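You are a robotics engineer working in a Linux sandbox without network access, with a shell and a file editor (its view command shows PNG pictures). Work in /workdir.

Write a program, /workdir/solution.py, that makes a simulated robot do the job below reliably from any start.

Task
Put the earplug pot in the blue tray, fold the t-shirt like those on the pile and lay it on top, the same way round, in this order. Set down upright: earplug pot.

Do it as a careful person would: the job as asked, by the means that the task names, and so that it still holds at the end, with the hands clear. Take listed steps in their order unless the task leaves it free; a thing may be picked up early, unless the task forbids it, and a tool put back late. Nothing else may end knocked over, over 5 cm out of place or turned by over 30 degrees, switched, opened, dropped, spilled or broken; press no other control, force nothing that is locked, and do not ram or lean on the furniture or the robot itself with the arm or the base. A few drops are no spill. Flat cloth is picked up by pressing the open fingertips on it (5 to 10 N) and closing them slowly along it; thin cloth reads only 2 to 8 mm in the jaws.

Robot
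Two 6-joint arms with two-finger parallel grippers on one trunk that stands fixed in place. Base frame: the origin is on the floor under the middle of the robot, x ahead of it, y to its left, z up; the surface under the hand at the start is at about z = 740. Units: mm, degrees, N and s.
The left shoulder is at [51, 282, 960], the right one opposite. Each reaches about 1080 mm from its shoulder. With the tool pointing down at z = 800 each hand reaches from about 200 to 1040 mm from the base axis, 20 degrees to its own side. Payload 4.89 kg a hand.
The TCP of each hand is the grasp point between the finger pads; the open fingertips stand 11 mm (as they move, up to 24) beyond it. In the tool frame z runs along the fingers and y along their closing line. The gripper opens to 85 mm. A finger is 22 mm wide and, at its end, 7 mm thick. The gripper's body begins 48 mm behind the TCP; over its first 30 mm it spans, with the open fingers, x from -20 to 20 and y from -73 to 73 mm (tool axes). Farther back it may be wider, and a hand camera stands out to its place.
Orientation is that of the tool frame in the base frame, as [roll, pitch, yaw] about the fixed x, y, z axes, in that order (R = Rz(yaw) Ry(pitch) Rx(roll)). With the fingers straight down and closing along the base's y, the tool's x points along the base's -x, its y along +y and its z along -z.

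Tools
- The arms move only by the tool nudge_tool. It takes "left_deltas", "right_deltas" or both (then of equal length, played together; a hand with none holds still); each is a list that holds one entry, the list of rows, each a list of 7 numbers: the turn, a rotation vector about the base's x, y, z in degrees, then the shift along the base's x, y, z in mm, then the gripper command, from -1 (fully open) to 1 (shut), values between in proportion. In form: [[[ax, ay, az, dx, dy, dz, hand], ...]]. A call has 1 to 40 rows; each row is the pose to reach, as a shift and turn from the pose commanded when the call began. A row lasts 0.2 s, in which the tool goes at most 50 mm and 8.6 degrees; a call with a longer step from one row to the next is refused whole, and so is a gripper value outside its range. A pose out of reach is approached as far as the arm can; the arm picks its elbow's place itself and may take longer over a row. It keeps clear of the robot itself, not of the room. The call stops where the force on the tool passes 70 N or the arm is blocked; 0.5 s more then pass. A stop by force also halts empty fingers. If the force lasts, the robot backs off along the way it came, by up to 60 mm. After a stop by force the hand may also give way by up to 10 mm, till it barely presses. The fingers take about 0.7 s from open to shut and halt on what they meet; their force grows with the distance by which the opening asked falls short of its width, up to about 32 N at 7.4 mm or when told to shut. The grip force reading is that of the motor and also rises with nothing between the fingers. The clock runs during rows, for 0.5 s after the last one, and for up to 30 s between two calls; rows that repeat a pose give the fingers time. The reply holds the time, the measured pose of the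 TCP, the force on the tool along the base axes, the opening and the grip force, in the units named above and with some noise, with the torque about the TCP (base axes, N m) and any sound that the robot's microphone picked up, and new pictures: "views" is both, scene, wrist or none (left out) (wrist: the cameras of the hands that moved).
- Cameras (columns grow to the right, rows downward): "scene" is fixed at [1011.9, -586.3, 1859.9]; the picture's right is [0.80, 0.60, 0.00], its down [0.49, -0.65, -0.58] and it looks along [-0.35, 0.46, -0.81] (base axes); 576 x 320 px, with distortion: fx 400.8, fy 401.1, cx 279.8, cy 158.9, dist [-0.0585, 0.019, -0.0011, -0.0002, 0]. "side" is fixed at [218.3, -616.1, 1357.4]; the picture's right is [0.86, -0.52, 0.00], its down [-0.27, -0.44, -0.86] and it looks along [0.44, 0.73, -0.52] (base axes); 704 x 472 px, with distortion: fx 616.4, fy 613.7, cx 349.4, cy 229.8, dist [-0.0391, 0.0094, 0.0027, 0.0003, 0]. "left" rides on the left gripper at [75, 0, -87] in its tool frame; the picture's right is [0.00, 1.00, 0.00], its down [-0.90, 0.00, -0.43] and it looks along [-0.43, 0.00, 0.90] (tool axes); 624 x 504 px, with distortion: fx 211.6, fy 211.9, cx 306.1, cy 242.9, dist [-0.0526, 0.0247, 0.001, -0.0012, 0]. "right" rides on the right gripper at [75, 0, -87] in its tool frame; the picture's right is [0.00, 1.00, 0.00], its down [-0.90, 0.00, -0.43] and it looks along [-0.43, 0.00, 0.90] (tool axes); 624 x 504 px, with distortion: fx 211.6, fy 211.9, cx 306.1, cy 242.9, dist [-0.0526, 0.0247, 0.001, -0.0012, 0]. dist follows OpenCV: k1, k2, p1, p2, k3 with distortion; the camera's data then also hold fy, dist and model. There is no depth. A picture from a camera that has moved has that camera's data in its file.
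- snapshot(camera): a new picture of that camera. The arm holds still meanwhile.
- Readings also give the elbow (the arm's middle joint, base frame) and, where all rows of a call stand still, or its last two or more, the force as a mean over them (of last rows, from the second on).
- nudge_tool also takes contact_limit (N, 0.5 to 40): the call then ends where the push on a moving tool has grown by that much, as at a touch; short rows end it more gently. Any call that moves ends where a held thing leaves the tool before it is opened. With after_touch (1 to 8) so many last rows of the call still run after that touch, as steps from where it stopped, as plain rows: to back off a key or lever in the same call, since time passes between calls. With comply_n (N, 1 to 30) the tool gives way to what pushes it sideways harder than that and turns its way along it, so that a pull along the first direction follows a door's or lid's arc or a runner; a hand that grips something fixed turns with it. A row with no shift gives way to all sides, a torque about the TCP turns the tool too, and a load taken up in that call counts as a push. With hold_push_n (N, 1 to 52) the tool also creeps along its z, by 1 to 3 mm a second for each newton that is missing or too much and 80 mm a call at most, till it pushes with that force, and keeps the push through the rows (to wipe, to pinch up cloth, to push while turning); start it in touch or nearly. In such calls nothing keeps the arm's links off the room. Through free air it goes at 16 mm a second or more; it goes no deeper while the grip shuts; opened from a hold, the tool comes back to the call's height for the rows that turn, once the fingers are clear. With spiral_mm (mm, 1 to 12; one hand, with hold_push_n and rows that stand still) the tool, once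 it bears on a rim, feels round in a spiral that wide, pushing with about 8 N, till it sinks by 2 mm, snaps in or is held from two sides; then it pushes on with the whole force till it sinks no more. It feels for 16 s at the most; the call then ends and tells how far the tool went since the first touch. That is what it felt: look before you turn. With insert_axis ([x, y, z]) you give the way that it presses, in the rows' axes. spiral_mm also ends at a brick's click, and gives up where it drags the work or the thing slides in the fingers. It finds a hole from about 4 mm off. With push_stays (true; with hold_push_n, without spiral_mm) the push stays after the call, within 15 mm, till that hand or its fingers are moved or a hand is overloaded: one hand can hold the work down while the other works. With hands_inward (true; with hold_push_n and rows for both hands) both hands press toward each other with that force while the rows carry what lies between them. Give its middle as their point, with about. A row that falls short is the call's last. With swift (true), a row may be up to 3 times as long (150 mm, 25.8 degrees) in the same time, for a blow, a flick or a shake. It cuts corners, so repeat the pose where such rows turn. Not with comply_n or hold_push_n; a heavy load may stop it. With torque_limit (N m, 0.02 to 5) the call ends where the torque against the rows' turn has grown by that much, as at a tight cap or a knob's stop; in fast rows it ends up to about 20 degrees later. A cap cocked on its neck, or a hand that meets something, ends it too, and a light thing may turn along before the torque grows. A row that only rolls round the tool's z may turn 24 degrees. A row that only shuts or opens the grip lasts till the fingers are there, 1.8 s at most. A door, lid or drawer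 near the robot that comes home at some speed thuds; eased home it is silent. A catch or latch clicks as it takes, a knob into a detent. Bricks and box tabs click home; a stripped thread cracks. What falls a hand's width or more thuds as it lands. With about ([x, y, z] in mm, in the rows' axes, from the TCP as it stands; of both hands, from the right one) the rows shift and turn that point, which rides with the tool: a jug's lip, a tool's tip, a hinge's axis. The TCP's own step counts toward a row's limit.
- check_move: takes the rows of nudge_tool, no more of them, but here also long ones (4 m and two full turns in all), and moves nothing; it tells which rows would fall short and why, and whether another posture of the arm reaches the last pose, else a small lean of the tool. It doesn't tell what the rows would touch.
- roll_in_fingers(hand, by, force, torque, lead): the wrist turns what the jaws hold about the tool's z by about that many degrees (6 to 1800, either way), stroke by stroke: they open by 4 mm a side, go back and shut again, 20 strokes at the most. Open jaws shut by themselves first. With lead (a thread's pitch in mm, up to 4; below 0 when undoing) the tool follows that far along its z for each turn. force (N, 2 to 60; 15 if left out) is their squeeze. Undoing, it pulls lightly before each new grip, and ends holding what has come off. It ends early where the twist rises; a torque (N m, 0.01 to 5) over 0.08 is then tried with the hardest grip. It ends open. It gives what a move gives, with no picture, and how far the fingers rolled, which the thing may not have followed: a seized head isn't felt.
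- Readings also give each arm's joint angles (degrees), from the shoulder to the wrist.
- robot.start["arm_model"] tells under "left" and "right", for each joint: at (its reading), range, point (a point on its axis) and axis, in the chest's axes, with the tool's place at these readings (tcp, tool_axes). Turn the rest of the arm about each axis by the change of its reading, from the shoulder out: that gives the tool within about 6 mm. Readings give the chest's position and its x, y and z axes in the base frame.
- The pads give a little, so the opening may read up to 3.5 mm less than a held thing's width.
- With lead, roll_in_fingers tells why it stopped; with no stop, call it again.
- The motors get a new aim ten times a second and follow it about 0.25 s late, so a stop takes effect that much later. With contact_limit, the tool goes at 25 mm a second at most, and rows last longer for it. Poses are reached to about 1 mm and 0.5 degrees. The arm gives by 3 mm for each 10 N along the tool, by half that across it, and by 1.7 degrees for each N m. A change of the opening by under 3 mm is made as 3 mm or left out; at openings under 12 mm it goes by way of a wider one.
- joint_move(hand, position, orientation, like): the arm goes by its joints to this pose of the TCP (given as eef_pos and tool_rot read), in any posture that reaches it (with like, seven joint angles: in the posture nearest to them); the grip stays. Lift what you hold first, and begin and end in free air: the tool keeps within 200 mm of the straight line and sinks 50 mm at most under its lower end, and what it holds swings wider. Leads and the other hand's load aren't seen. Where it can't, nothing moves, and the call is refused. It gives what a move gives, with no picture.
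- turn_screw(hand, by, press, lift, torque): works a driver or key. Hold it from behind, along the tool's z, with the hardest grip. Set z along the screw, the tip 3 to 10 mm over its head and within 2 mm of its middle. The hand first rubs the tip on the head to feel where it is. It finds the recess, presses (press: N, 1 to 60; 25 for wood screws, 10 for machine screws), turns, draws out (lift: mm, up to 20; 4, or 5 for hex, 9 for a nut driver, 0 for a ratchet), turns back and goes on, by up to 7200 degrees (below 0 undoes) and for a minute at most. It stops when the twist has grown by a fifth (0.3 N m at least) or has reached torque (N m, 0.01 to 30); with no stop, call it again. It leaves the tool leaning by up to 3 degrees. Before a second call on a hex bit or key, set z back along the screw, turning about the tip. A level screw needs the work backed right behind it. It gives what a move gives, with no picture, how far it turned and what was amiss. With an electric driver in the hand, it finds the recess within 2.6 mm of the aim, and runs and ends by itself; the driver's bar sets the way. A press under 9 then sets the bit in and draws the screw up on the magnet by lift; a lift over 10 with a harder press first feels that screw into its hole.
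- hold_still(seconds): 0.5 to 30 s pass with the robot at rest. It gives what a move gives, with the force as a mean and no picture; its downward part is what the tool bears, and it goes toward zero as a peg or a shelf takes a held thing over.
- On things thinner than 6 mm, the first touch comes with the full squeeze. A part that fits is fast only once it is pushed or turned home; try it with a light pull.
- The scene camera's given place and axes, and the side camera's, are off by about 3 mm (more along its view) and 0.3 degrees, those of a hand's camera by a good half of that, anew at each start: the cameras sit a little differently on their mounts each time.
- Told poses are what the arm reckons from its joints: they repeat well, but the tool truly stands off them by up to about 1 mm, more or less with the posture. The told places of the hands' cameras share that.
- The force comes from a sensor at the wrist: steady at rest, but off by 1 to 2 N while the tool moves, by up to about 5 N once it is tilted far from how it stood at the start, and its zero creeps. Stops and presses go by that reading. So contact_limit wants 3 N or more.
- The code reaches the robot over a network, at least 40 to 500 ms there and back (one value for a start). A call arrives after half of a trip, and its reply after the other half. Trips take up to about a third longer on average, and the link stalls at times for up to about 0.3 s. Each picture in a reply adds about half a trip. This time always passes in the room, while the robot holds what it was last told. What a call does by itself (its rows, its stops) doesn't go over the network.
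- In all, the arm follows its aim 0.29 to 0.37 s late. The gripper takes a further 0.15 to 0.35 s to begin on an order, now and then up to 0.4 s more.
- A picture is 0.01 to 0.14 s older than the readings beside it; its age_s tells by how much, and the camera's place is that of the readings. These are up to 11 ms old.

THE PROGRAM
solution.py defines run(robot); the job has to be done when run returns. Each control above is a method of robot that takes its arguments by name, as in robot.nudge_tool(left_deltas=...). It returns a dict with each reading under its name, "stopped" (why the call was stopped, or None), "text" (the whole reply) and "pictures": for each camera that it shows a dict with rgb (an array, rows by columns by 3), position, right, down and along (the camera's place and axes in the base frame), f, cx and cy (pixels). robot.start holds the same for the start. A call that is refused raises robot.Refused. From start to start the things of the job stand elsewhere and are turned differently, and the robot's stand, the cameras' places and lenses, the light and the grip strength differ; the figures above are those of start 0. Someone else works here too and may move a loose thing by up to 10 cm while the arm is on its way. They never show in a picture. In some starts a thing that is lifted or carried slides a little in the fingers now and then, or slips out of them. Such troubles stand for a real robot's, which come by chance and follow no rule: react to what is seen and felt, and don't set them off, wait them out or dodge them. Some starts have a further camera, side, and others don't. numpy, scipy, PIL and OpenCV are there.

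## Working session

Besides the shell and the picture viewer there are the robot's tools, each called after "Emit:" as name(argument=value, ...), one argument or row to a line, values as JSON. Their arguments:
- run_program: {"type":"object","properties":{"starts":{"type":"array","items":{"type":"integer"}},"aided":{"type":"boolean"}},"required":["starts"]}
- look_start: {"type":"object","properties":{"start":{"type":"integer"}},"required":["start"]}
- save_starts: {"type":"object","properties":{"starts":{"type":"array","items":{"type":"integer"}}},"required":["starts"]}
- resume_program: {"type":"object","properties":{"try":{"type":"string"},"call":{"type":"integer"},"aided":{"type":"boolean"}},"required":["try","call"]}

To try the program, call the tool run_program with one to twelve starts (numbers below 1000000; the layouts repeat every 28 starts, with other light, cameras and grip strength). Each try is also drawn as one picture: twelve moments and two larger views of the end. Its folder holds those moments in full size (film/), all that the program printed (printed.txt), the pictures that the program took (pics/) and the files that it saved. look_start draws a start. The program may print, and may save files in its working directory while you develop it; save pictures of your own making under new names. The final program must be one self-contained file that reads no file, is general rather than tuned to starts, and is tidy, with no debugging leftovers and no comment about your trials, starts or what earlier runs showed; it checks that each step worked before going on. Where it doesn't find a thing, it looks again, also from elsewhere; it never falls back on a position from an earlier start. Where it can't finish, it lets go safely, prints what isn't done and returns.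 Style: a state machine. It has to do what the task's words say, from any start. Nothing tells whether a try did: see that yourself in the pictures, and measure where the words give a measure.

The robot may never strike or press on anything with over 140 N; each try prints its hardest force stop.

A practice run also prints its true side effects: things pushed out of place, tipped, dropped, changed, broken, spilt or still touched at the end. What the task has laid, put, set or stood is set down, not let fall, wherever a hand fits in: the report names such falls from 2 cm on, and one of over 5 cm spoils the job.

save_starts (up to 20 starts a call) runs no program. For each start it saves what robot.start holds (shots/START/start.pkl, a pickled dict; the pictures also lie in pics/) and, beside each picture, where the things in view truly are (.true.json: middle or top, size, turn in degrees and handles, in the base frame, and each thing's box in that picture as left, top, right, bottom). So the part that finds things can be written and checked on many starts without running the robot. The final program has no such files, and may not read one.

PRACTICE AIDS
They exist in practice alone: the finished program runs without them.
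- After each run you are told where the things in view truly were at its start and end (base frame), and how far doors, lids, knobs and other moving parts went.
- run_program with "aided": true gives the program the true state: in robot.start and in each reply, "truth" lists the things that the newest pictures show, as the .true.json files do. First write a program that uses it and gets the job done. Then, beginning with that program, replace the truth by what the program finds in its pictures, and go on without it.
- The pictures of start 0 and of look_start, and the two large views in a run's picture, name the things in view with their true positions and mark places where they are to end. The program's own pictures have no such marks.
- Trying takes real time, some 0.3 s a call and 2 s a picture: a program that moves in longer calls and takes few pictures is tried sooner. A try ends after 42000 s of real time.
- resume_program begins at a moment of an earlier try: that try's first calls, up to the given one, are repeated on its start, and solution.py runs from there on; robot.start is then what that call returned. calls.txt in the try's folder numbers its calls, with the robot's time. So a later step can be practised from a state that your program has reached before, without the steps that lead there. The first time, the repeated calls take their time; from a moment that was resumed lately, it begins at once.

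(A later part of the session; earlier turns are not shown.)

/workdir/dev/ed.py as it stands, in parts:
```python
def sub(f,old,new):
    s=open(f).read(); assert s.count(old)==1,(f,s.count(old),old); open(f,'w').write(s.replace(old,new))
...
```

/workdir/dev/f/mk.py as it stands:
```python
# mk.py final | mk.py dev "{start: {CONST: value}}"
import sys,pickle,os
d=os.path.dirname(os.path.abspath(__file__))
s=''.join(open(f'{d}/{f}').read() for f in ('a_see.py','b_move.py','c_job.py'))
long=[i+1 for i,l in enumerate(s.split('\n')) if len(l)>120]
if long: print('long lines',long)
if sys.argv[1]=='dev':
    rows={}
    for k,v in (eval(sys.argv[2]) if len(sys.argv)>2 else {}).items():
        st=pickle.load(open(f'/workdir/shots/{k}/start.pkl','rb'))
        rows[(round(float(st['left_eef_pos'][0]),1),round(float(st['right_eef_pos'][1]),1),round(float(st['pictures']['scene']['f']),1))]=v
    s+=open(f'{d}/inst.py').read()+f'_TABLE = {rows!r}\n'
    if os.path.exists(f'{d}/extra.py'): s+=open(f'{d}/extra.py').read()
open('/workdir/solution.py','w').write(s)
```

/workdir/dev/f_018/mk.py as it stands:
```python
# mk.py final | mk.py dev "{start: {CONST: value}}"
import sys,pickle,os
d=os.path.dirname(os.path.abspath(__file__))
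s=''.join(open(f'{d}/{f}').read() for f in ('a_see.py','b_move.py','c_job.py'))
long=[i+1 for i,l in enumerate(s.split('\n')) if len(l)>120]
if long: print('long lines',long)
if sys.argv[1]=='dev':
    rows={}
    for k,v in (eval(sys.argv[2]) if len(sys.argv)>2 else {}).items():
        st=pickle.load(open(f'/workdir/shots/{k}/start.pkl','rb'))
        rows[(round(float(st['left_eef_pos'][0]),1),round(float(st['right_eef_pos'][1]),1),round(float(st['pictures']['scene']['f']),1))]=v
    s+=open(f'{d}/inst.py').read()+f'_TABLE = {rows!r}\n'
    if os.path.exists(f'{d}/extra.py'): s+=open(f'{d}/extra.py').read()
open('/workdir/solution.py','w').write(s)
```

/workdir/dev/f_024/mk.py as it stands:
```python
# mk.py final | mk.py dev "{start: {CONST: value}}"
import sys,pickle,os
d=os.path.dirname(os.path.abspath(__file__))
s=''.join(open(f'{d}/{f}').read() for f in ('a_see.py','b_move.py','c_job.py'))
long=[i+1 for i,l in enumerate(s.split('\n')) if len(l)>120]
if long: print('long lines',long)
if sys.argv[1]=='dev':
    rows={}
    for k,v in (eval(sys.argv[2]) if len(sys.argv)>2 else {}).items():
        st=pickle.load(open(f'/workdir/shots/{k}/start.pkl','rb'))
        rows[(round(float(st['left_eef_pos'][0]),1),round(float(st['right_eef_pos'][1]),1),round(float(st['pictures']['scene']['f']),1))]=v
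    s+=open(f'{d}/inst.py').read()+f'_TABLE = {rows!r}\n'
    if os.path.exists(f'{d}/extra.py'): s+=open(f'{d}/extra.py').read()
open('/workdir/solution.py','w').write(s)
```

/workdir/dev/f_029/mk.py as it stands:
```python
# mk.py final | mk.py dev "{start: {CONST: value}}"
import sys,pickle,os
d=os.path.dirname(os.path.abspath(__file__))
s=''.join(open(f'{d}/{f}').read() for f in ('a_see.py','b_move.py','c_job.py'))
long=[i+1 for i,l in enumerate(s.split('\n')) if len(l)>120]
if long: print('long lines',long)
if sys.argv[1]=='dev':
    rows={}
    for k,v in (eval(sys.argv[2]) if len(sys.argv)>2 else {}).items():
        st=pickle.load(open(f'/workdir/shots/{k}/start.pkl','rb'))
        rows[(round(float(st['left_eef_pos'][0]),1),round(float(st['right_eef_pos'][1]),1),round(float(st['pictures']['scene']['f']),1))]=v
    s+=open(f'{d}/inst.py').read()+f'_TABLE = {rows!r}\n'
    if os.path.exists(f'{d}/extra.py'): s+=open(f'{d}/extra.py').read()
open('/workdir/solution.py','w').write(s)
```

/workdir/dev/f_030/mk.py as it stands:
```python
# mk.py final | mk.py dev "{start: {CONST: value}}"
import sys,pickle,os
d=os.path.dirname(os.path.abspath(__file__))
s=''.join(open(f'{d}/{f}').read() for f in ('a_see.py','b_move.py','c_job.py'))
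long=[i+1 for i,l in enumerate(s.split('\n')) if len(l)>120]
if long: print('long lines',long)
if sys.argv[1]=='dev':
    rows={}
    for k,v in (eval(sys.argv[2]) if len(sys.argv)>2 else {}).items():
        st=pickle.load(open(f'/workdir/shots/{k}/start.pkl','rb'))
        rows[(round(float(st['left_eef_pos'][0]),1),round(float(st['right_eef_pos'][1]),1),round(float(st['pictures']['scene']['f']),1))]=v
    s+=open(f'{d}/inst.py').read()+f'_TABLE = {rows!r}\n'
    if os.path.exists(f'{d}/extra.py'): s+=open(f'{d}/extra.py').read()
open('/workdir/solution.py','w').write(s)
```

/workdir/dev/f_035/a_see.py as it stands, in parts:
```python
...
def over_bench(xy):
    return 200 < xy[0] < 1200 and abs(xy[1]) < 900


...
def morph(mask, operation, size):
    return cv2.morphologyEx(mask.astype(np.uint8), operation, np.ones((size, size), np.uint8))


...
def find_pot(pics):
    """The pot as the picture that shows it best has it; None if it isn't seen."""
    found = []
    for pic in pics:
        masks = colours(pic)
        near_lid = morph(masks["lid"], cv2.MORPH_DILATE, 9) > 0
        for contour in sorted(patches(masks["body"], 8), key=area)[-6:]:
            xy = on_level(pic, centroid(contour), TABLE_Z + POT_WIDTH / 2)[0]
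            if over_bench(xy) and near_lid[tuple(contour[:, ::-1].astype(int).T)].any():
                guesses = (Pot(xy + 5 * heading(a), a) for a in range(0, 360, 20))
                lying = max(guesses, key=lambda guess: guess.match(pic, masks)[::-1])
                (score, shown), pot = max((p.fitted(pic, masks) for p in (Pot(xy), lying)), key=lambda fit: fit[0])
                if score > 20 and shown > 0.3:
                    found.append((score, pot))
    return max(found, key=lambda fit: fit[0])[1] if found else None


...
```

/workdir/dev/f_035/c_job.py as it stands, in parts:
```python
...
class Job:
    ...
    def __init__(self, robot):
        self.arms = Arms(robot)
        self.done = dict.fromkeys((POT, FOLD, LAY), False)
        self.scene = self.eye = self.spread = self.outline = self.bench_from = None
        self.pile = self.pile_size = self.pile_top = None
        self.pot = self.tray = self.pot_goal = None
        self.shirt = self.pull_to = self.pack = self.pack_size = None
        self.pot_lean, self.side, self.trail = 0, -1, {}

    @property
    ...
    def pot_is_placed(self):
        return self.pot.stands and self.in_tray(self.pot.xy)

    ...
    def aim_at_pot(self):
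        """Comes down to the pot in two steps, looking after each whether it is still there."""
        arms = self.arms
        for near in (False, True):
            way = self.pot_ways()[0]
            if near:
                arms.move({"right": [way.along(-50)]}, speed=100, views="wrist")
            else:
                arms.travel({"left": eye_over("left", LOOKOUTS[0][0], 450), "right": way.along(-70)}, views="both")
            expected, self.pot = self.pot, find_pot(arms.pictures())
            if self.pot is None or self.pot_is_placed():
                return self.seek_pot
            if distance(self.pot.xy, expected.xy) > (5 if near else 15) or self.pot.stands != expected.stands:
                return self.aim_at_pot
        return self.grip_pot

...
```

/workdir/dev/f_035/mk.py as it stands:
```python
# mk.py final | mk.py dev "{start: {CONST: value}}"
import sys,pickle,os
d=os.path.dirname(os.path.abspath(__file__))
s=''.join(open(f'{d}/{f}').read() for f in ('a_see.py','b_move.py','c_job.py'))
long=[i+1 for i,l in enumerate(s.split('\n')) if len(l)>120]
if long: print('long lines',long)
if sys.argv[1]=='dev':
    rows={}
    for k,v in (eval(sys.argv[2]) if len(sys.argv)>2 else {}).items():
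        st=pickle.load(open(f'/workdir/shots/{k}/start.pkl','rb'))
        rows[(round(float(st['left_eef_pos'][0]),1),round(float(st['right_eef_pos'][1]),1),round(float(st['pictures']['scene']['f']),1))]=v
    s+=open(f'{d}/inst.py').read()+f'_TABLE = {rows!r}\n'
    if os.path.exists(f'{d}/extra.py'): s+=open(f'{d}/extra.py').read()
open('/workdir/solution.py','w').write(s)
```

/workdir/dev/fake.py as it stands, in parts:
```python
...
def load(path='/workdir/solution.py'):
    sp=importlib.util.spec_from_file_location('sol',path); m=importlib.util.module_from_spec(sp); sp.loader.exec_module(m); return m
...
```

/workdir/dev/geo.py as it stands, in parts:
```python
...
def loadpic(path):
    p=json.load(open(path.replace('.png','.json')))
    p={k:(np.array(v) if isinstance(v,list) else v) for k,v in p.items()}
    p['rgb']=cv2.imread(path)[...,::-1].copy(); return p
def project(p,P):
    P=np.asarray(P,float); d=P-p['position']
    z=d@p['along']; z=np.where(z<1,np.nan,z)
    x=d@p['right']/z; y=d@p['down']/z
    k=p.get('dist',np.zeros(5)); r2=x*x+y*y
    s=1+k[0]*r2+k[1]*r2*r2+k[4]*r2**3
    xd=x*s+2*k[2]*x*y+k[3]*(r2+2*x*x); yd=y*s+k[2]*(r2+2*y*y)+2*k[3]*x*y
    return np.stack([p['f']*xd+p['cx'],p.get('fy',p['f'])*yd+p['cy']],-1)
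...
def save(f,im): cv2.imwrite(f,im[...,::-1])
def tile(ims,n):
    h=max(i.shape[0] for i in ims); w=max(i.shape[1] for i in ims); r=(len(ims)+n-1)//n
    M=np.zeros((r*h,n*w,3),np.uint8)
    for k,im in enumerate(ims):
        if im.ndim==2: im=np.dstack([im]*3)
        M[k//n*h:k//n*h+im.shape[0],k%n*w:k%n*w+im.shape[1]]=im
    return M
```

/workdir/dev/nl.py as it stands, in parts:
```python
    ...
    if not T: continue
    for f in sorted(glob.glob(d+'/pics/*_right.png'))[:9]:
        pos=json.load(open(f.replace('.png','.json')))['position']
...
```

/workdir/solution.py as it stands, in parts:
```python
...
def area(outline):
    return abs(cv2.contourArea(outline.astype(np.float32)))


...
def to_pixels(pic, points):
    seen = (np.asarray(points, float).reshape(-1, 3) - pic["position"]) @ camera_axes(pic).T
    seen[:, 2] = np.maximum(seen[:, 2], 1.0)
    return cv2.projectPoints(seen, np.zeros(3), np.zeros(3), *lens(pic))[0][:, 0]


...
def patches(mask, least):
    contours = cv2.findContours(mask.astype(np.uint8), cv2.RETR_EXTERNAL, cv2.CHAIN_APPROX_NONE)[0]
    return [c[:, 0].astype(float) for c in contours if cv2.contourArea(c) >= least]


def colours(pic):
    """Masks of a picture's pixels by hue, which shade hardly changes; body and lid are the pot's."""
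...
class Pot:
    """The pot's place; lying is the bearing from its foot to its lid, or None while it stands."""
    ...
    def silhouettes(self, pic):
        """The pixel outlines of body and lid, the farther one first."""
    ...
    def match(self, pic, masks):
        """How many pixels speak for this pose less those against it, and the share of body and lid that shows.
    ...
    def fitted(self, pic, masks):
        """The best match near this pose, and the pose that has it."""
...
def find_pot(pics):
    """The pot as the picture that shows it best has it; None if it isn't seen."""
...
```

View /workdir/dev/o.png

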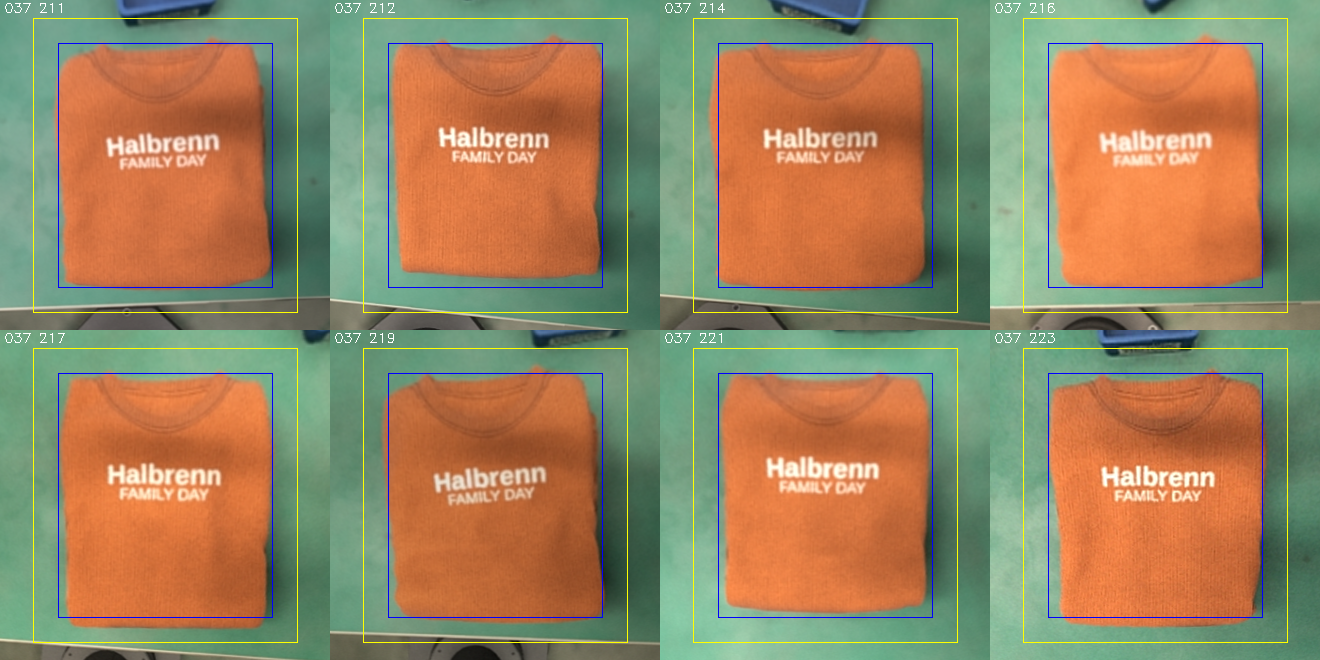

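View /workdir/runs/037_start212/film.png

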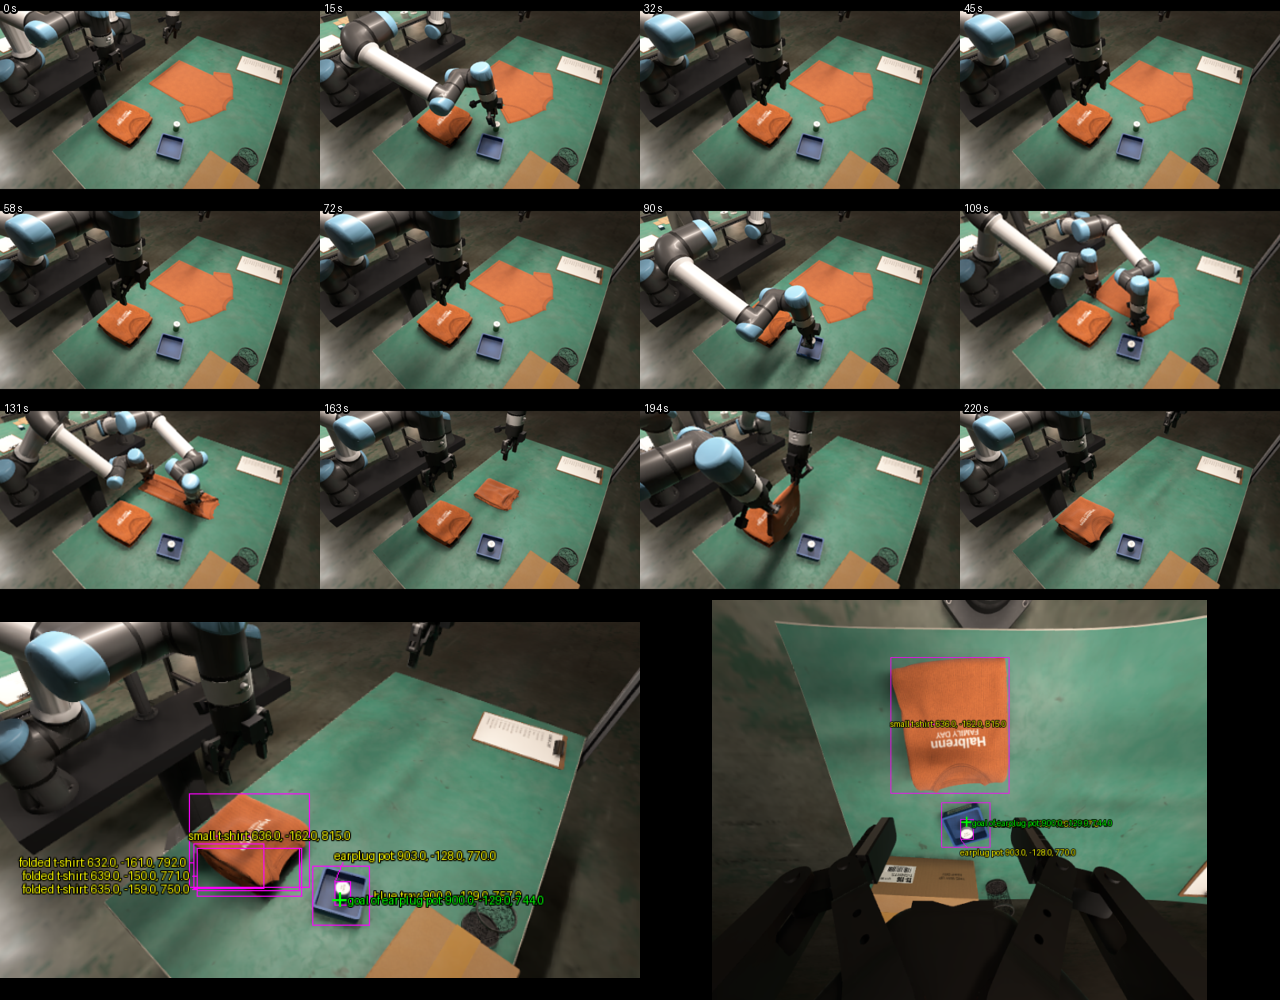

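```bash
cd /workdir/dev; cat > t212.py <<'E'
import importlib.util,sys
from geo import *
spec=importlib.util.spec_from_file_location('s','/workdir/solution.py'); s=importlib.util.module_from_spec(spec); spec.loader.exec_module(s)
d='/workdir/runs/037_start212/pics/'
ims=[]
for n in ('003','004','007','010','013','034','037'):
    p=loadpic(d+n+'_right.png'); M=s.colours(p); pot=s.find_pot([p])
    t=s.Pot((861,-18))
    print(n,np.round(p['position']),pot and (pot.xy,pot.lying),t.match(p,M),t.fitted(p,M)[0],t.fitted(p,M)[1].xy, [int(s.area(c)) for c in sorted(s.patches(M['body'],8),key=s.area)[-6:]])
    if n in('003','004','037'):
        c=s.to_pixels(p,[861,-18,770])[0].astype(int); w=np.s_[c[1]-70:c[1]+70,c[0]-70:c[0]+70]
        v=np.zeros_like(p['rgb']); 
        for k,col in (('bench',(0,90,0)),('cloth',(200,100,0)),('tray',(0,0,255)),('dark',(60,60,60)),('body',(0,255,0)),('lid',(255,255,255))): v[M[k]]=col
        for _,o in t.silhouettes(p): cv2.polylines(v,[o.round().astype(np.int32)],True,(255,0,0),1)
        ims+= [cv2.resize(x[w],None,fx=3,fy=3,interpolation=cv2.INTER_NEAREST) for x in (p['rgb'],v)]
save('o.png',tile(ims[0::2]+ims[1::2],3))
E
python t212.py
```

```text
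003 [762. -69. 913.] (array([863.33206604, -18.20349546]), None) (1284.0, np.float64(0.7296181630546955)) (1447.0, np.float64(0.731404958677686)) [862.5       -18.8660254] [656]
004 [766. -67. 894.] None (1580.0, np.float64(0.763855421686747)) (1738.0, np.float64(0.7583732057416268)) [863. -18.] [891]
007 [768. -67. 894.] None (1543.0, np.float64(0.7572186210960519)) (1713.0, np.float64(0.7625201938610663)) [864. -18.] [887]
010 [767. -67. 895.] None (1543.0, np.float64(0.7610619469026548)) (1742.0, np.float64(0.7645631067961165)) [863. -18.] [885]
013 [766. -67. 894.] None (1575.0, np.float64(0.7567783094098883)) (1735.0, np.float64(0.7614091273018415)) [863. -18.] [891]
034 [766. -66. 893.] None (1571.0, np.float64(0.7574692442882249)) (1772.0, np.float64(0.7764518695306285)) [863. -18.] [916]
037 [768. -69. 894.] (array([862.67882649, -18.3130728 ]), None) (1543.0, np.float64(0.7599681020733652)) (1728.0, np.float64(0.7593625498007968)) [862.5       -18.8660254] [893]
```

View /workdir/dev/o.png

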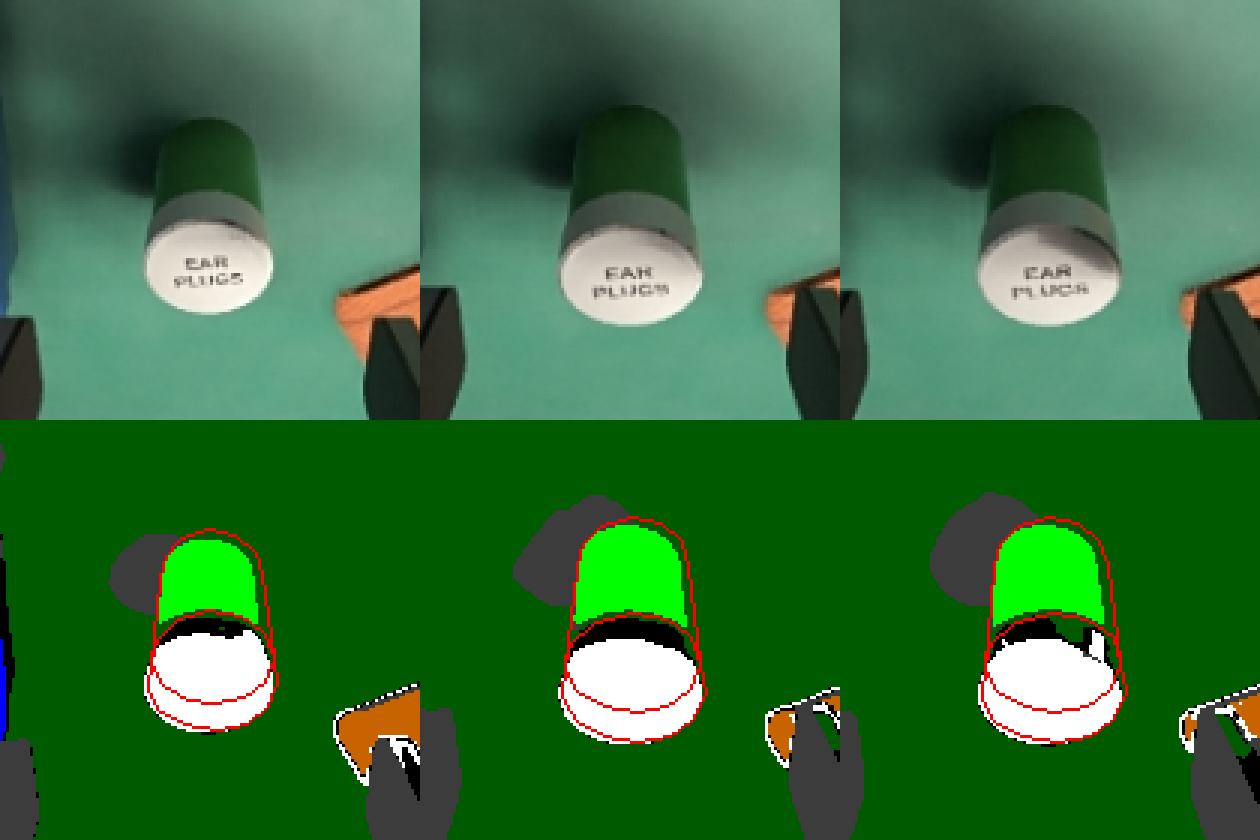

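```bash
cd /workdir/dev; cat ed.py; cat t_all.py; nproc; ls ../runs | sed 's/_start.*//' | uniq -c | tr '\n' ' '; ls ../shots | wc -l; sed -n 1,200p sim2.py | head -120
```

```text
def sub(f,old,new):
    s=open(f).read(); assert s.count(old)==1,(f,s.count(old),old); open(f,'w').write(s.replace(old,new))
def between(f,a,b,new):
    s=open(f).read(); i=s.index(a); j=s.index(b,i) if b else len(s); open(f,'w').write(s[:i]+new+s[j:])
import glob,json,os,fake,numpy as np
from geo import load
m=fake.load(); n=0
for i in sorted(int(d) for d in os.listdir('/workdir/shots')):
    T={}
    for f in glob.glob(f'/workdir/shots/{i}/pics/*.true.json'):
        for t in json.load(open(f))['things']:
            if t['name']!='folded t-shirt' or t['centre'][2]>785: T[t['name']]=t
    P=load(i)['pictures']; c=np.array(T['folded t-shirt']['centre'][:2]); n+=1
    for pics in ([P[c] for c in ('scene','left','right')],list(P.values())):
        bad=[]; pl=m.find_piles(pics)
        if not pl: print(i,'none'); continue
        sp=pl[0][1]; e=np.linalg.norm(m.centroid(sp)-T['small t-shirt']['centre'][:2])
        if e>25: bad+=['shirt',round(e),round(m.area(sp)/1e3)]
        if np.linalg.norm(pl[0][0]-c)>45: bad+=['pile',[np.round(q[0]-c) for q in pl]]
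        q=m.find_pot(pics)
        if q is None or np.linalg.norm(q.xy-T['earplug pot']['centre'][:2])>14 or not q.stands: bad+=['pot',q and (np.round(q.xy-T['earplug pot']['centre'][:2]),q.lying)]
        tr=m.find_tray(pics)
        if tr is None or np.linalg.norm(tr.origin-T['tray']['top'][:2])>12: bad+=['tray',tr and np.round(tr.origin-T['tray']['top'][:2])]
        if bad: print(i,len(pics),*bad)
print(n)
2
      1 002       2 003       1 004       1 005       6 006      12 007      12 008       1 009       1 010       1 011       8 014       6 015      12 016      12 017      12 018       1 019       1 020      10 021      12 022      12 023      10 024       1 026       1 027      12 029      12 030       1 031      12 032      10 034      12 035       8 036       8 037 80
"""Dry run of sim.py on a randomly changed layout, following the joints along every row."""
import sys,re,numpy as np
src=open('sim.py').read()
seed=int(sys.argv[2])
src=src.replace("h=np.array([(0,181)","""rng=np.random.default_rng(seed)
if seed:
    while True:
        sh=m.Frame((rng.uniform(320,505),rng.uniform(150,370)),rng.uniform(-5,5)); pl=m.Frame((rng.uniform(475,650),rng.uniform(-380,-105)),rng.uniform(-15,8))
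        tr=np.array([rng.uniform(690,925),rng.uniform(-380,-95)]); po=np.array([rng.uniform(630,935),rng.uniform(-245,60)])
        hh=np.array([(0,181),(290,181),(279,217),(375,277),(450,150),(475,85),(494,60),(484,30)],float); S=sh.world(np.vstack([hh,hh[::-1]*[1,-1]])); PL=m.square(pl,244,215); TR=m.square(m.Frame(tr,0),125,125)
        if m.gap(m.resample(PL),S)>45 and m.gap(m.resample(TR),S)>45 and m.gap(m.resample(TR),PL)>15 and min(m.gap(po,S),m.gap(po,PL),m.gap(po,TR))>40 and pl.origin[0]-122>sh.origin[0]-60 and pl.origin[0]<sh.origin[0]+190: break
    T['small t-shirt']['own_corners']=[[*sh.world((0,-181)),742],[*sh.world((0,181)),742]]
    T['folded t-shirt'].update(centre=[*pl.origin,792],yaw=pl.yaw-90); T['tray']['top']=[*tr,744]; T['earplug pot']['centre']=[*po,766]
    print(seed,'hem',sh.origin.round(),round(sh.yaw),'pile',pl.origin.round(),round(pl.yaw),end=' ')
h=np.array([(0,181)""")
src=src.replace("J=m.Job","""rob.start=dict(rob.start,pictures=pics(rob))
class Arm:
    def __init__(s,h):
        a=rob.start['arm_model'][h]; k=[0,1,3,4,5,6]; s.h=h
        s.q0=np.array(a['at'])[k]; s.q=s.q0.copy(); s.rg=np.array(a['range'])[k]; s.p=np.array(a['point'])[k]+[0,0,960]; s.ax=np.array(a['axis'])[k]; s.ax/=np.linalg.norm(s.ax,axis=1)[:,None]
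        s.t=np.array(a['tcp'])+[0,0,960]; s.R=np.array(a['tool_axes']).T
    def fk(s,q):
        M,t,Jp,Ja=np.eye(3),np.zeros(3),[],[]
        for p,a,d in zip(s.p,s.ax,np.radians(q-s.q0)):
            Jp.append(M@p+t); Ja.append(M@a); r=cv2.Rodrigues(a*d)[0]; t=t+M@(p-r@p); M=M@r
        return M@s.t+t,M@s.R,np.array(Jp),np.array(Ja)
    def go(s,pos,rot):
        q=s.q.copy()
        for _ in range(25):
            p,r,Jp,Ja=s.fk(q); e=np.r_[pos-p,200*cv2.Rodrigues(rot@r.T)[0][:,0]]
            if np.abs(e).max()<.2: break
            Jm=np.c_[np.cross(Ja,p-Jp),200*Ja].T; q=q+np.degrees(np.linalg.solve(Jm.T@Jm+25*np.eye(6),Jm.T@e))
        s.q=q; mg=np.minimum(q-s.rg[:,0],s.rg[:,1]-q); mg[4]=min(mg[4],abs(q[4])-15); mg[2]=min(q[2]-12,164-q[2])
        return np.abs(e).max(),mg
AR={h:Arm(h) for h in m.HANDS}; BAD={}
_n=rob.nudge_tool
def tracked(**k):
    f=sys._getframe(); names=[]
    while f:
        if isinstance(f.f_locals.get('self'),m.Job) and f.f_code.co_name!='new': names.append(f.f_code.co_name)
        f=f.f_back
    for h in m.HANDS:
        for r in k.get(h+'_deltas',[[]])[0]:
            e,mg=AR[h].go(np.add(rob.st[h+'_eef_pos'],r[3:6]),(R.from_rotvec(r[:3],degrees=True)*R.from_euler('xyz',rob.st[h+'_tool_rot'],degrees=True)).as_matrix())
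            if e>1 or mg.min()<4: BAD[('/'.join(names[::-1]),h[0],int(mg.argmin())+1)]=(round(e),round(AR[h].q[mg.argmin()]))
    return _n(**k)
rob.nudge_tool=tracked
J=m.Job""")
src=src.replace("print('calls',rob.n,'time',round(rob.st['time']),'cpu',round(time.process_time()-t0,1))","print('   BAD',BAD) if BAD else None")
exec(src)
```

```bash
cd /workdir/dev; python - <<'E'
from ed import *
sub('f/a_see.py','''        near_lid = morph(masks["lid"], cv2.MORPH_DILATE, 9) > 0
''','''        from_lid = cv2.distanceTransform(np.uint8(~masks["lid"]), cv2.DIST_C, 3)
''')
sub('f/a_see.py','''            if over_bench(xy) and near_lid[tuple(contour[:, ::-1].astype(int).T)].any():
''','''            lid_gap = from_lid[tuple(contour[:, ::-1].astype(int).T)].min()
            if over_bench(xy) and lid_gap < 4 + 0.5 * np.sqrt(area(contour)):
''')
sub('f/c_job.py','''        """Comes down to the pot in two steps, looking after each whether it is still there."""
        arms = self.arms
        for near in (False, True):
''','''        """Comes down to the pot in two steps, looking after each whether it is still there.

        Once it was lost from sight at the second step, it is found anew and gripped by the look from the first.
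        """
        arms = self.arms
        for near in (False,) if self.lost_near else (False, True):
''')
sub('f/c_job.py','''            if self.pot is None or self.pot_is_placed():
                return self.seek_pot
''','''            if self.pot is None or self.pot_is_placed():
                self.lost_near = near
                return self.seek_pot
''')
sub('f/c_job.py','''        self.pot_lean, self.side, self.trail = 0, -1, {}
''','''        self.pot_lean, self.lost_near, self.side, self.trail = 0, False, -1, {}
''')
E
python f/mk.py final; diff solution_035.py ../solution.py
cat > t_cmp.py <<'E'
import importlib.util,sys,glob,os,json,pickle
from geo import *
from multiprocessing import Pool
def ld(n,f):
    spec=importlib.util.spec_from_file_location(n,f); s=importlib.util.module_from_spec(spec); spec.loader.exec_module(s); return s
A=ld('a','/workdir/dev/solution_035.py'); B=ld('b','/workdir/solution.py')
cv2.setNumThreads(1)
def one(f):
    p=loadpic(f); a,b=A.find_pot([p]),B.find_pot([p])
    return f,p['position'],a and (a.xy,a.lying),b and (b.xy,b.lying)
fs=[]
for d in sorted(glob.glob('/workdir/runs/0[23]*_start*')):
    if int(os.path.basename(d)[:3])<24: continue
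    P=sorted(glob.glob(d+'/pics/[0-9][0-9][0-9]_*.png'))
    ns=sorted({os.path.basename(f)[:3] for f in P}); long=len(ns)>32
    keep=set(ns if long else ns[:10]+ns[-2:])
    fs+=[f for f in P if os.path.basename(f)[:3] in keep and os.path.exists(f[:-4]+'.json')]
print(len(fs),flush=True)
with Pool(2) as pl: R=pl.map(one,fs,20)
pickle.dump(R,open('cmp.pkl','wb')); print('done')
E
timeout 3000 python t_cmp.py; timeout 400 python t_all.py
```

```text
325c325
<         near_lid = morph(masks["lid"], cv2.MORPH_DILATE, 9) > 0
---
>         from_lid = cv2.distanceTransform(np.uint8(~masks["lid"]), cv2.DIST_C, 3)
328c328,329
<             if over_bench(xy) and near_lid[tuple(contour[:, ::-1].astype(int).T)].any():
---
>             lid_gap = from_lid[tuple(contour[:, ::-1].astype(int).T)].min()
>             if over_bench(xy) and lid_gap < 4 + 0.5 * np.sqrt(area(contour)):
700c701
<         self.pot_lean, self.side, self.trail = 0, -1, {}
---
>         self.pot_lean, self.lost_near, self.side, self.trail = 0, False, -1, {}
826c827,830
<         """Comes down to the pot in two steps, looking after each whether it is still there."""
---
>         """Comes down to the pot in two steps, looking after each whether it is still there.
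> 
>         Once it was lost from sight at the second step, it is found anew and gripped by the look from the first.
>         """
828c832
<         for near in (False, True):
---
>         for near in (False,) if self.lost_near else (False, True):
835a840
>                 self.lost_near = near
2443
done
12 3 shirt 42 180
17 3 shirt 25 175
32 3 shirt 25 177
38 3 pot (array([ -3., -21.]), None)
63 3 shirt 26 171
84 3 shirt 44 150
80
```

```bash
cd /workdir/dev; cat > t_cmp2.py <<'E'
import pickle,numpy as np,os,re
R=pickle.load(open('cmp.pkl','rb')); n=0
by={}
for f,pos,a,b in R: by.setdefault(f.split('/')[3],[]).append((f,pos,a,b))
for f,pos,a,b in R:
    if (a is None)!=(b is None) or (a and np.linalg.norm(a[0]-b[0])>1):
        run=f.split('/')[3]
        near=min((np.linalg.norm(b[0]-x[2][0]) for x in by[run] if x[2]),default=-1) if b else None
        print(run,f.split('/')[-1],round(pos[2]),a and a[0].round(),b and (b[0].round(),b[1]),'nearest old sight',near and round(near))
print('close views without a pot:')
for f,pos,a,b in R:
    if f.endswith('right.png') and pos[2]<935 and int(f.split('/')[-1][:3])<12 and b is None: print(f,np.round(pos))
print(sum(f.endswith('right.png') and pos[2]<935 and int(f.split('/')[-1][:3])<12 for f,pos,a,b in R))
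E
python t_cmp2.py; cp ../solution.py /tmp/new.py; cp solution_035.py ../solution.py; timeout 280 python t_all.py; cp /tmp/new.py ../solution.py
```

```text
029_start44 004_right.png 894 None (array([862., -20.]), None) nearest old sight 1
029_start44 007_right.png 894 None (array([863., -20.]), None) nearest old sight 0
030_start150 008_scene.png 1386 None (array([ 867., -183.]), None) nearest old sight 45
035_start196 002_right.png 1160 None (array([804., -77.]), None) nearest old sight 3
037_start212 004_right.png 894 None (array([864., -18.]), None) nearest old sight 0
037_start212 007_right.png 894 None (array([864., -18.]), None) nearest old sight 0
037_start212 010_right.png 895 None (array([863., -18.]), None) nearest old sight 0
037_start212 013_right.png 894 None (array([863., -18.]), None) nearest old sight 0
037_start212 016_right.png 895 None (array([862., -18.]), None) nearest old sight 0
037_start212 019_right.png 895 None (array([864., -18.]), None) nearest old sight 0
037_start212 022_right.png 894 None (array([864., -18.]), None) nearest old sight 0
037_start212 025_right.png 894 None (array([863., -18.]), None) nearest old sight 0
037_start212 028_right.png 895 None (array([862., -18.]), None) nearest old sight 0
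037_start212 031_right.png 894 None (array([863., -19.]), None) nearest old sight 0
037_start212 034_right.png 893 None (array([864., -18.]), None) nearest old sight 0
037_start212 036_right.png 914 None (array([864., -19.]), None) nearest old sight 0
037_start217 053_right.png 1160 None (array([ 746., -344.]), 252) nearest old sight 7
close views without a pot:
/workdir/runs/032_start25/pics/008_right.png [ 723. -171.  856.]
205
12 3 shirt 42 180
17 3 shirt 25 175
32 3 shirt 25 177
38 3 pot (array([ -3., -21.]), None)
63 3 shirt 26 171
84 3 shirt 44 150
80
```

```bash
cd /workdir/dev; cat > t217.py <<'E'
import importlib.util,sys
from geo import *
spec=importlib.util.spec_from_file_location('s','/workdir/solution.py'); s=importlib.util.module_from_spec(spec); spec.loader.exec_module(s)
ims=[]
for f,xy in (('037_start217/pics/053_right',(749,-329)),('030_start150/pics/008_scene',(867,-183)),('032_start25/pics/008_right',(831,-125))):
    p=loadpic('/workdir/runs/'+f+'.png'); M=s.colours(p); pot=s.find_pot([p])
    t=s.Pot(xy)
    print(f,np.round(p['position']),pot and (pot.xy,pot.lying,pot.match(p,M)),t.match(p,M),t.fitted(p,M)[0],t.fitted(p,M)[1].xy)
    c=s.to_pixels(p,[*xy,770])[0].astype(int); h=35 if '25' not in f else 140; w=np.s_[max(0,c[1]-h):c[1]+h,max(0,c[0]-h):c[0]+h]
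    v=np.zeros_like(p['rgb']); 
    for k,col in (('bench',(0,90,0)),('cloth',(200,100,0)),('tray',(0,0,255)),('dark',(60,60,60)),('body',(0,255,0)),('lid',(255,255,255))): v[M[k]]=col
    for q,col in ((t,(255,0,0)),(pot,(255,0,255))):
      if q:
        for _,o in q.silhouettes(p): cv2.polylines(v,[o.round().astype(np.int32)],True,col,1)
    ims+= [cv2.resize(x[w],(420,420),interpolation=cv2.INTER_NEAREST) for x in (p['rgb'],v)]
save('o.png',tile(ims[0::2]+ims[1::2],3))
d='/workdir/runs/037_start217/pics/053_'
for c in ('scene','left','right'):
    p=loadpic(d+c+'.png'); q=s.find_pot([p]); print(c,q and (q.xy,q.lying,q.match(p,s.colours(p))))
E
python t217.py
python - <<'E'
import pickle,numpy as np
R=pickle.load(open('/workdir/dev/cmp.pkl','rb'))
for f,pos,a,b in R:
    if b and b[1] is not None: print(f[14:],round(pos[2]),b[0].round(),b[1],'old' if a else 'NEW')
E
```

```text
037_start217/pics/053_right [ 446. -141. 1160.] (array([ 745.73529477, -343.51707966]), 252, (87.0, np.float64(0.3048780487804878))) (15.0, np.float64(0.0)) (87.0, np.float64(0.0)) [ 753.         -335.92820323]
030_start150/pics/008_scene [1379.  120. 1386.] (array([ 867.19480156, -183.11836128]), None, (197.0, np.float64(0.505050505050505))) (194.0, np.float64(0.5145797598627789)) (194.0, np.float64(0.5145797598627789)) [ 867. -183.]
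032_start25/pics/008_right [ 723. -171.  856.] None (-4003.0, np.float64(0.0)) (-2013.0, np.float64(0.0)) [ 857.         -123.26794919]
scene (array([ 744.97233588, -323.15487266]), None, (89.0, np.float64(0.4)))
left (array([ 749.49269752, -336.2650837 ]), None, (311.0, np.float64(0.6654275092936803)))
right (array([ 745.73529477, -343.51707966]), 252, (87.0, np.float64(0.3048780487804878)))
030_start141/pics/010_right.png 915 [771. -65.] 176 old
030_start141/pics/010_scene.png 1371 [767. -63.] 172 old
030_start141/pics/011_right.png 990 [771. -63.] 172 old
030_start141/pics/011_scene.png 1371 [768. -63.] 174 old
030_start141/pics/012_left.png 1190 [767. -64.] 172 old
030_start141/pics/012_right.png 929 [771. -63.] 170 old
030_start141/pics/012_scene.png 1371 [768. -63.] 172 old
030_start155/pics/008_right.png 916 [786. -76.] 232 old
030_start155/pics/008_scene.png 1535 [775. -88.] 242 old
030_start155/pics/009_right.png 990 [765. -55.] 232 old
030_start155/pics/009_scene.png 1535 [761. -59.] 232 old
030_start155/pics/010_left.png 1190 [764. -57.] 236 old
030_start155/pics/010_right.png 930 [767. -53.] 234 old
030_start155/pics/010_scene.png 1535 [760. -60.] 238 old
030_start155/pics/011_right.png 908 [767. -53.] 234 old
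030_start155/pics/019_right.png 935 [588. 179.] 294 old
030_start155/pics/019_scene.png 1535 [586. 171.] 292 old
032_start27/pics/000_left.png 1062 [683. -68.] 288 old
037_start217/pics/053_right.png 1160 [ 746. -344.] 252 NEW
```

View /workdir/dev/o.png

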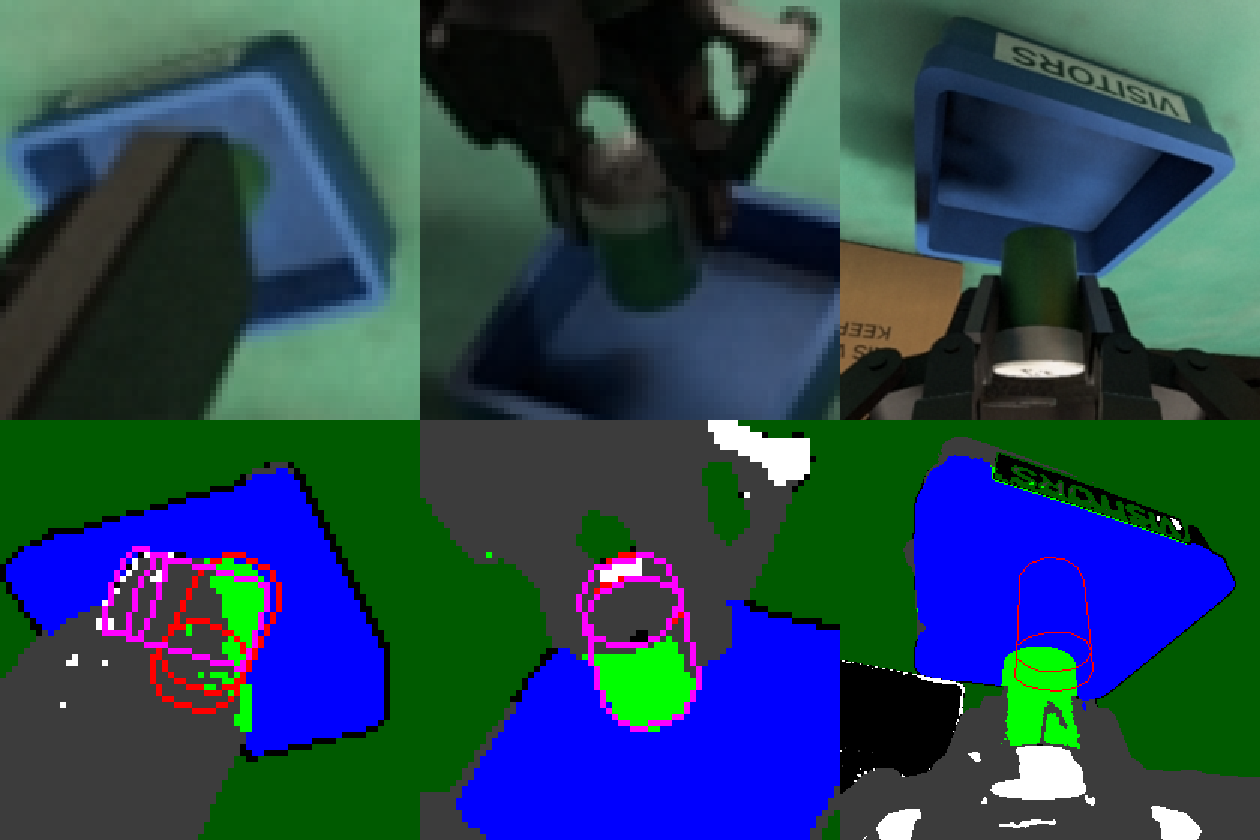

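```bash
cd /workdir/dev; python f/mk.py final; python - <<'E'
s=open('/workdir/solution.py').read()
a='lid_gap < 4 + 0.5 * np.sqrt(area(contour))'; assert a in s
s=s.replace(a,'lid_gap < 4.5')+'\nJob.view_shirt = None\n'
open('/workdir/solution.py','w').write(s)
E
```

```text
(no output)
```

Emit:
run_program(
  starts=[212],
  aided=true,
)

```text
start 212: the program ran to its end; ended at 30 s after 12 calls; force stops 0; side effects: none; picture: runs/038_start212/film.png
truly, at the start (base frame, mm): earplug pot middle [861.0, -18.0, 766.0], turned 122.0 degrees; tray top [900.0, -129.0, 744.0], turned -69.0 degrees; small t-shirt middle [787.0, 339.0, 742.0], its own corners (two of the hem, then the upper outer ends) [[520.0, 168.0, 742.0], [535.0, 533.0, 742.0], [925.0, 608.0, 742.0], [902.0, 60.0, 742.0]], the middle of its top edge [1011.0, 330.0, 742.0], 100% lying open; folded t-shirt middle [632.0, -161.0, 792.0], turned -84.0 degrees; folded t-shirt middle [639.0, -150.0, 771.0], turned -82.0 degrees; folded t-shirt middle [635.0, -159.0, 750.0], turned -85.0 degrees; blue tray middle [900.0, -129.0, 757.0], turned -69.0 degrees
truly, at the end (base frame, mm): earplug pot middle [904.0, -128.0, 770.0], turned 114.0 degrees; tray top [900.0, -129.0, 744.0], turned -69.0 degrees; small t-shirt middle [787.0, 339.0, 742.0], its own corners (two of the hem, then the upper outer ends) [[520.0, 168.0, 742.0], [535.0, 533.0, 742.0], [925.0, 608.0, 742.0], [902.0, 60.0, 742.0]], the middle of its top edge [1011.0, 330.0, 742.0], 100% lying open; blue tray middle [900.0, -129.0, 757.0], turned -69.0 degrees; folded t-shirt middle [632.0, -161.0, 792.0], turned -84.0 degrees; carton middle [1150.0, -250.0, 810.0], turned -94.0 degrees; folded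 t-shirt middle [639.0, -150.0, 771.0], turned -82.0 degrees; folded t-shirt middle [635.0, -159.0, 750.0], turned -85.0 degrees; pen pot middle [1200.0, 0.0, 789.0], turned -90.0 degrees
Not done: folding the t-shirt; laying the t-shirt neatly on the pile.
```

```bash
cd /workdir/dev; python f/mk.py final; cp ../solution.py solution_039.py; rm -rf f_039; cp -r f f_039; tail -22 ../solution.py; grep -c "view_shirt = None" ../solution.py; timeout 300 python sim2.py 6 5 | tail -3
```

```text
        if laden:
            arms.move({hand: [arms.now(hand).but(z=TABLE_Z + 8)] for hand in laden}, speed=25, contact_limit=4)
        opened = {hand: arms.now(hand).but(width=max(arms.width(hand), 50)) for hand in HANDS}
        arms.move({hand: [way, way, way.over(TABLE_Z + 200)] for hand, way in opened.items()})


def run(robot):
    job = Job(robot)
    state, visits = job.survey, Counter()
    try:
        while state:
            name = state.__name__
            visits[name] += 1
            if visits[name] > (16 if name.endswith("pot") else 6):
                raise Unfinished(f"the step {name} keeps failing")
            state = state()
    except Exception as why:
        print("Stopped:", why)
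        with suppress(robot.Refused):
            job.let_go()
    undone = [step for step, done in job.done.items() if not done]
    print("Not done: " + "; ".join(undone) + "." if undone else "Done.")
0
5 hem [403. 326.] -3 pile [ 531. -160.] -3 Done.
```

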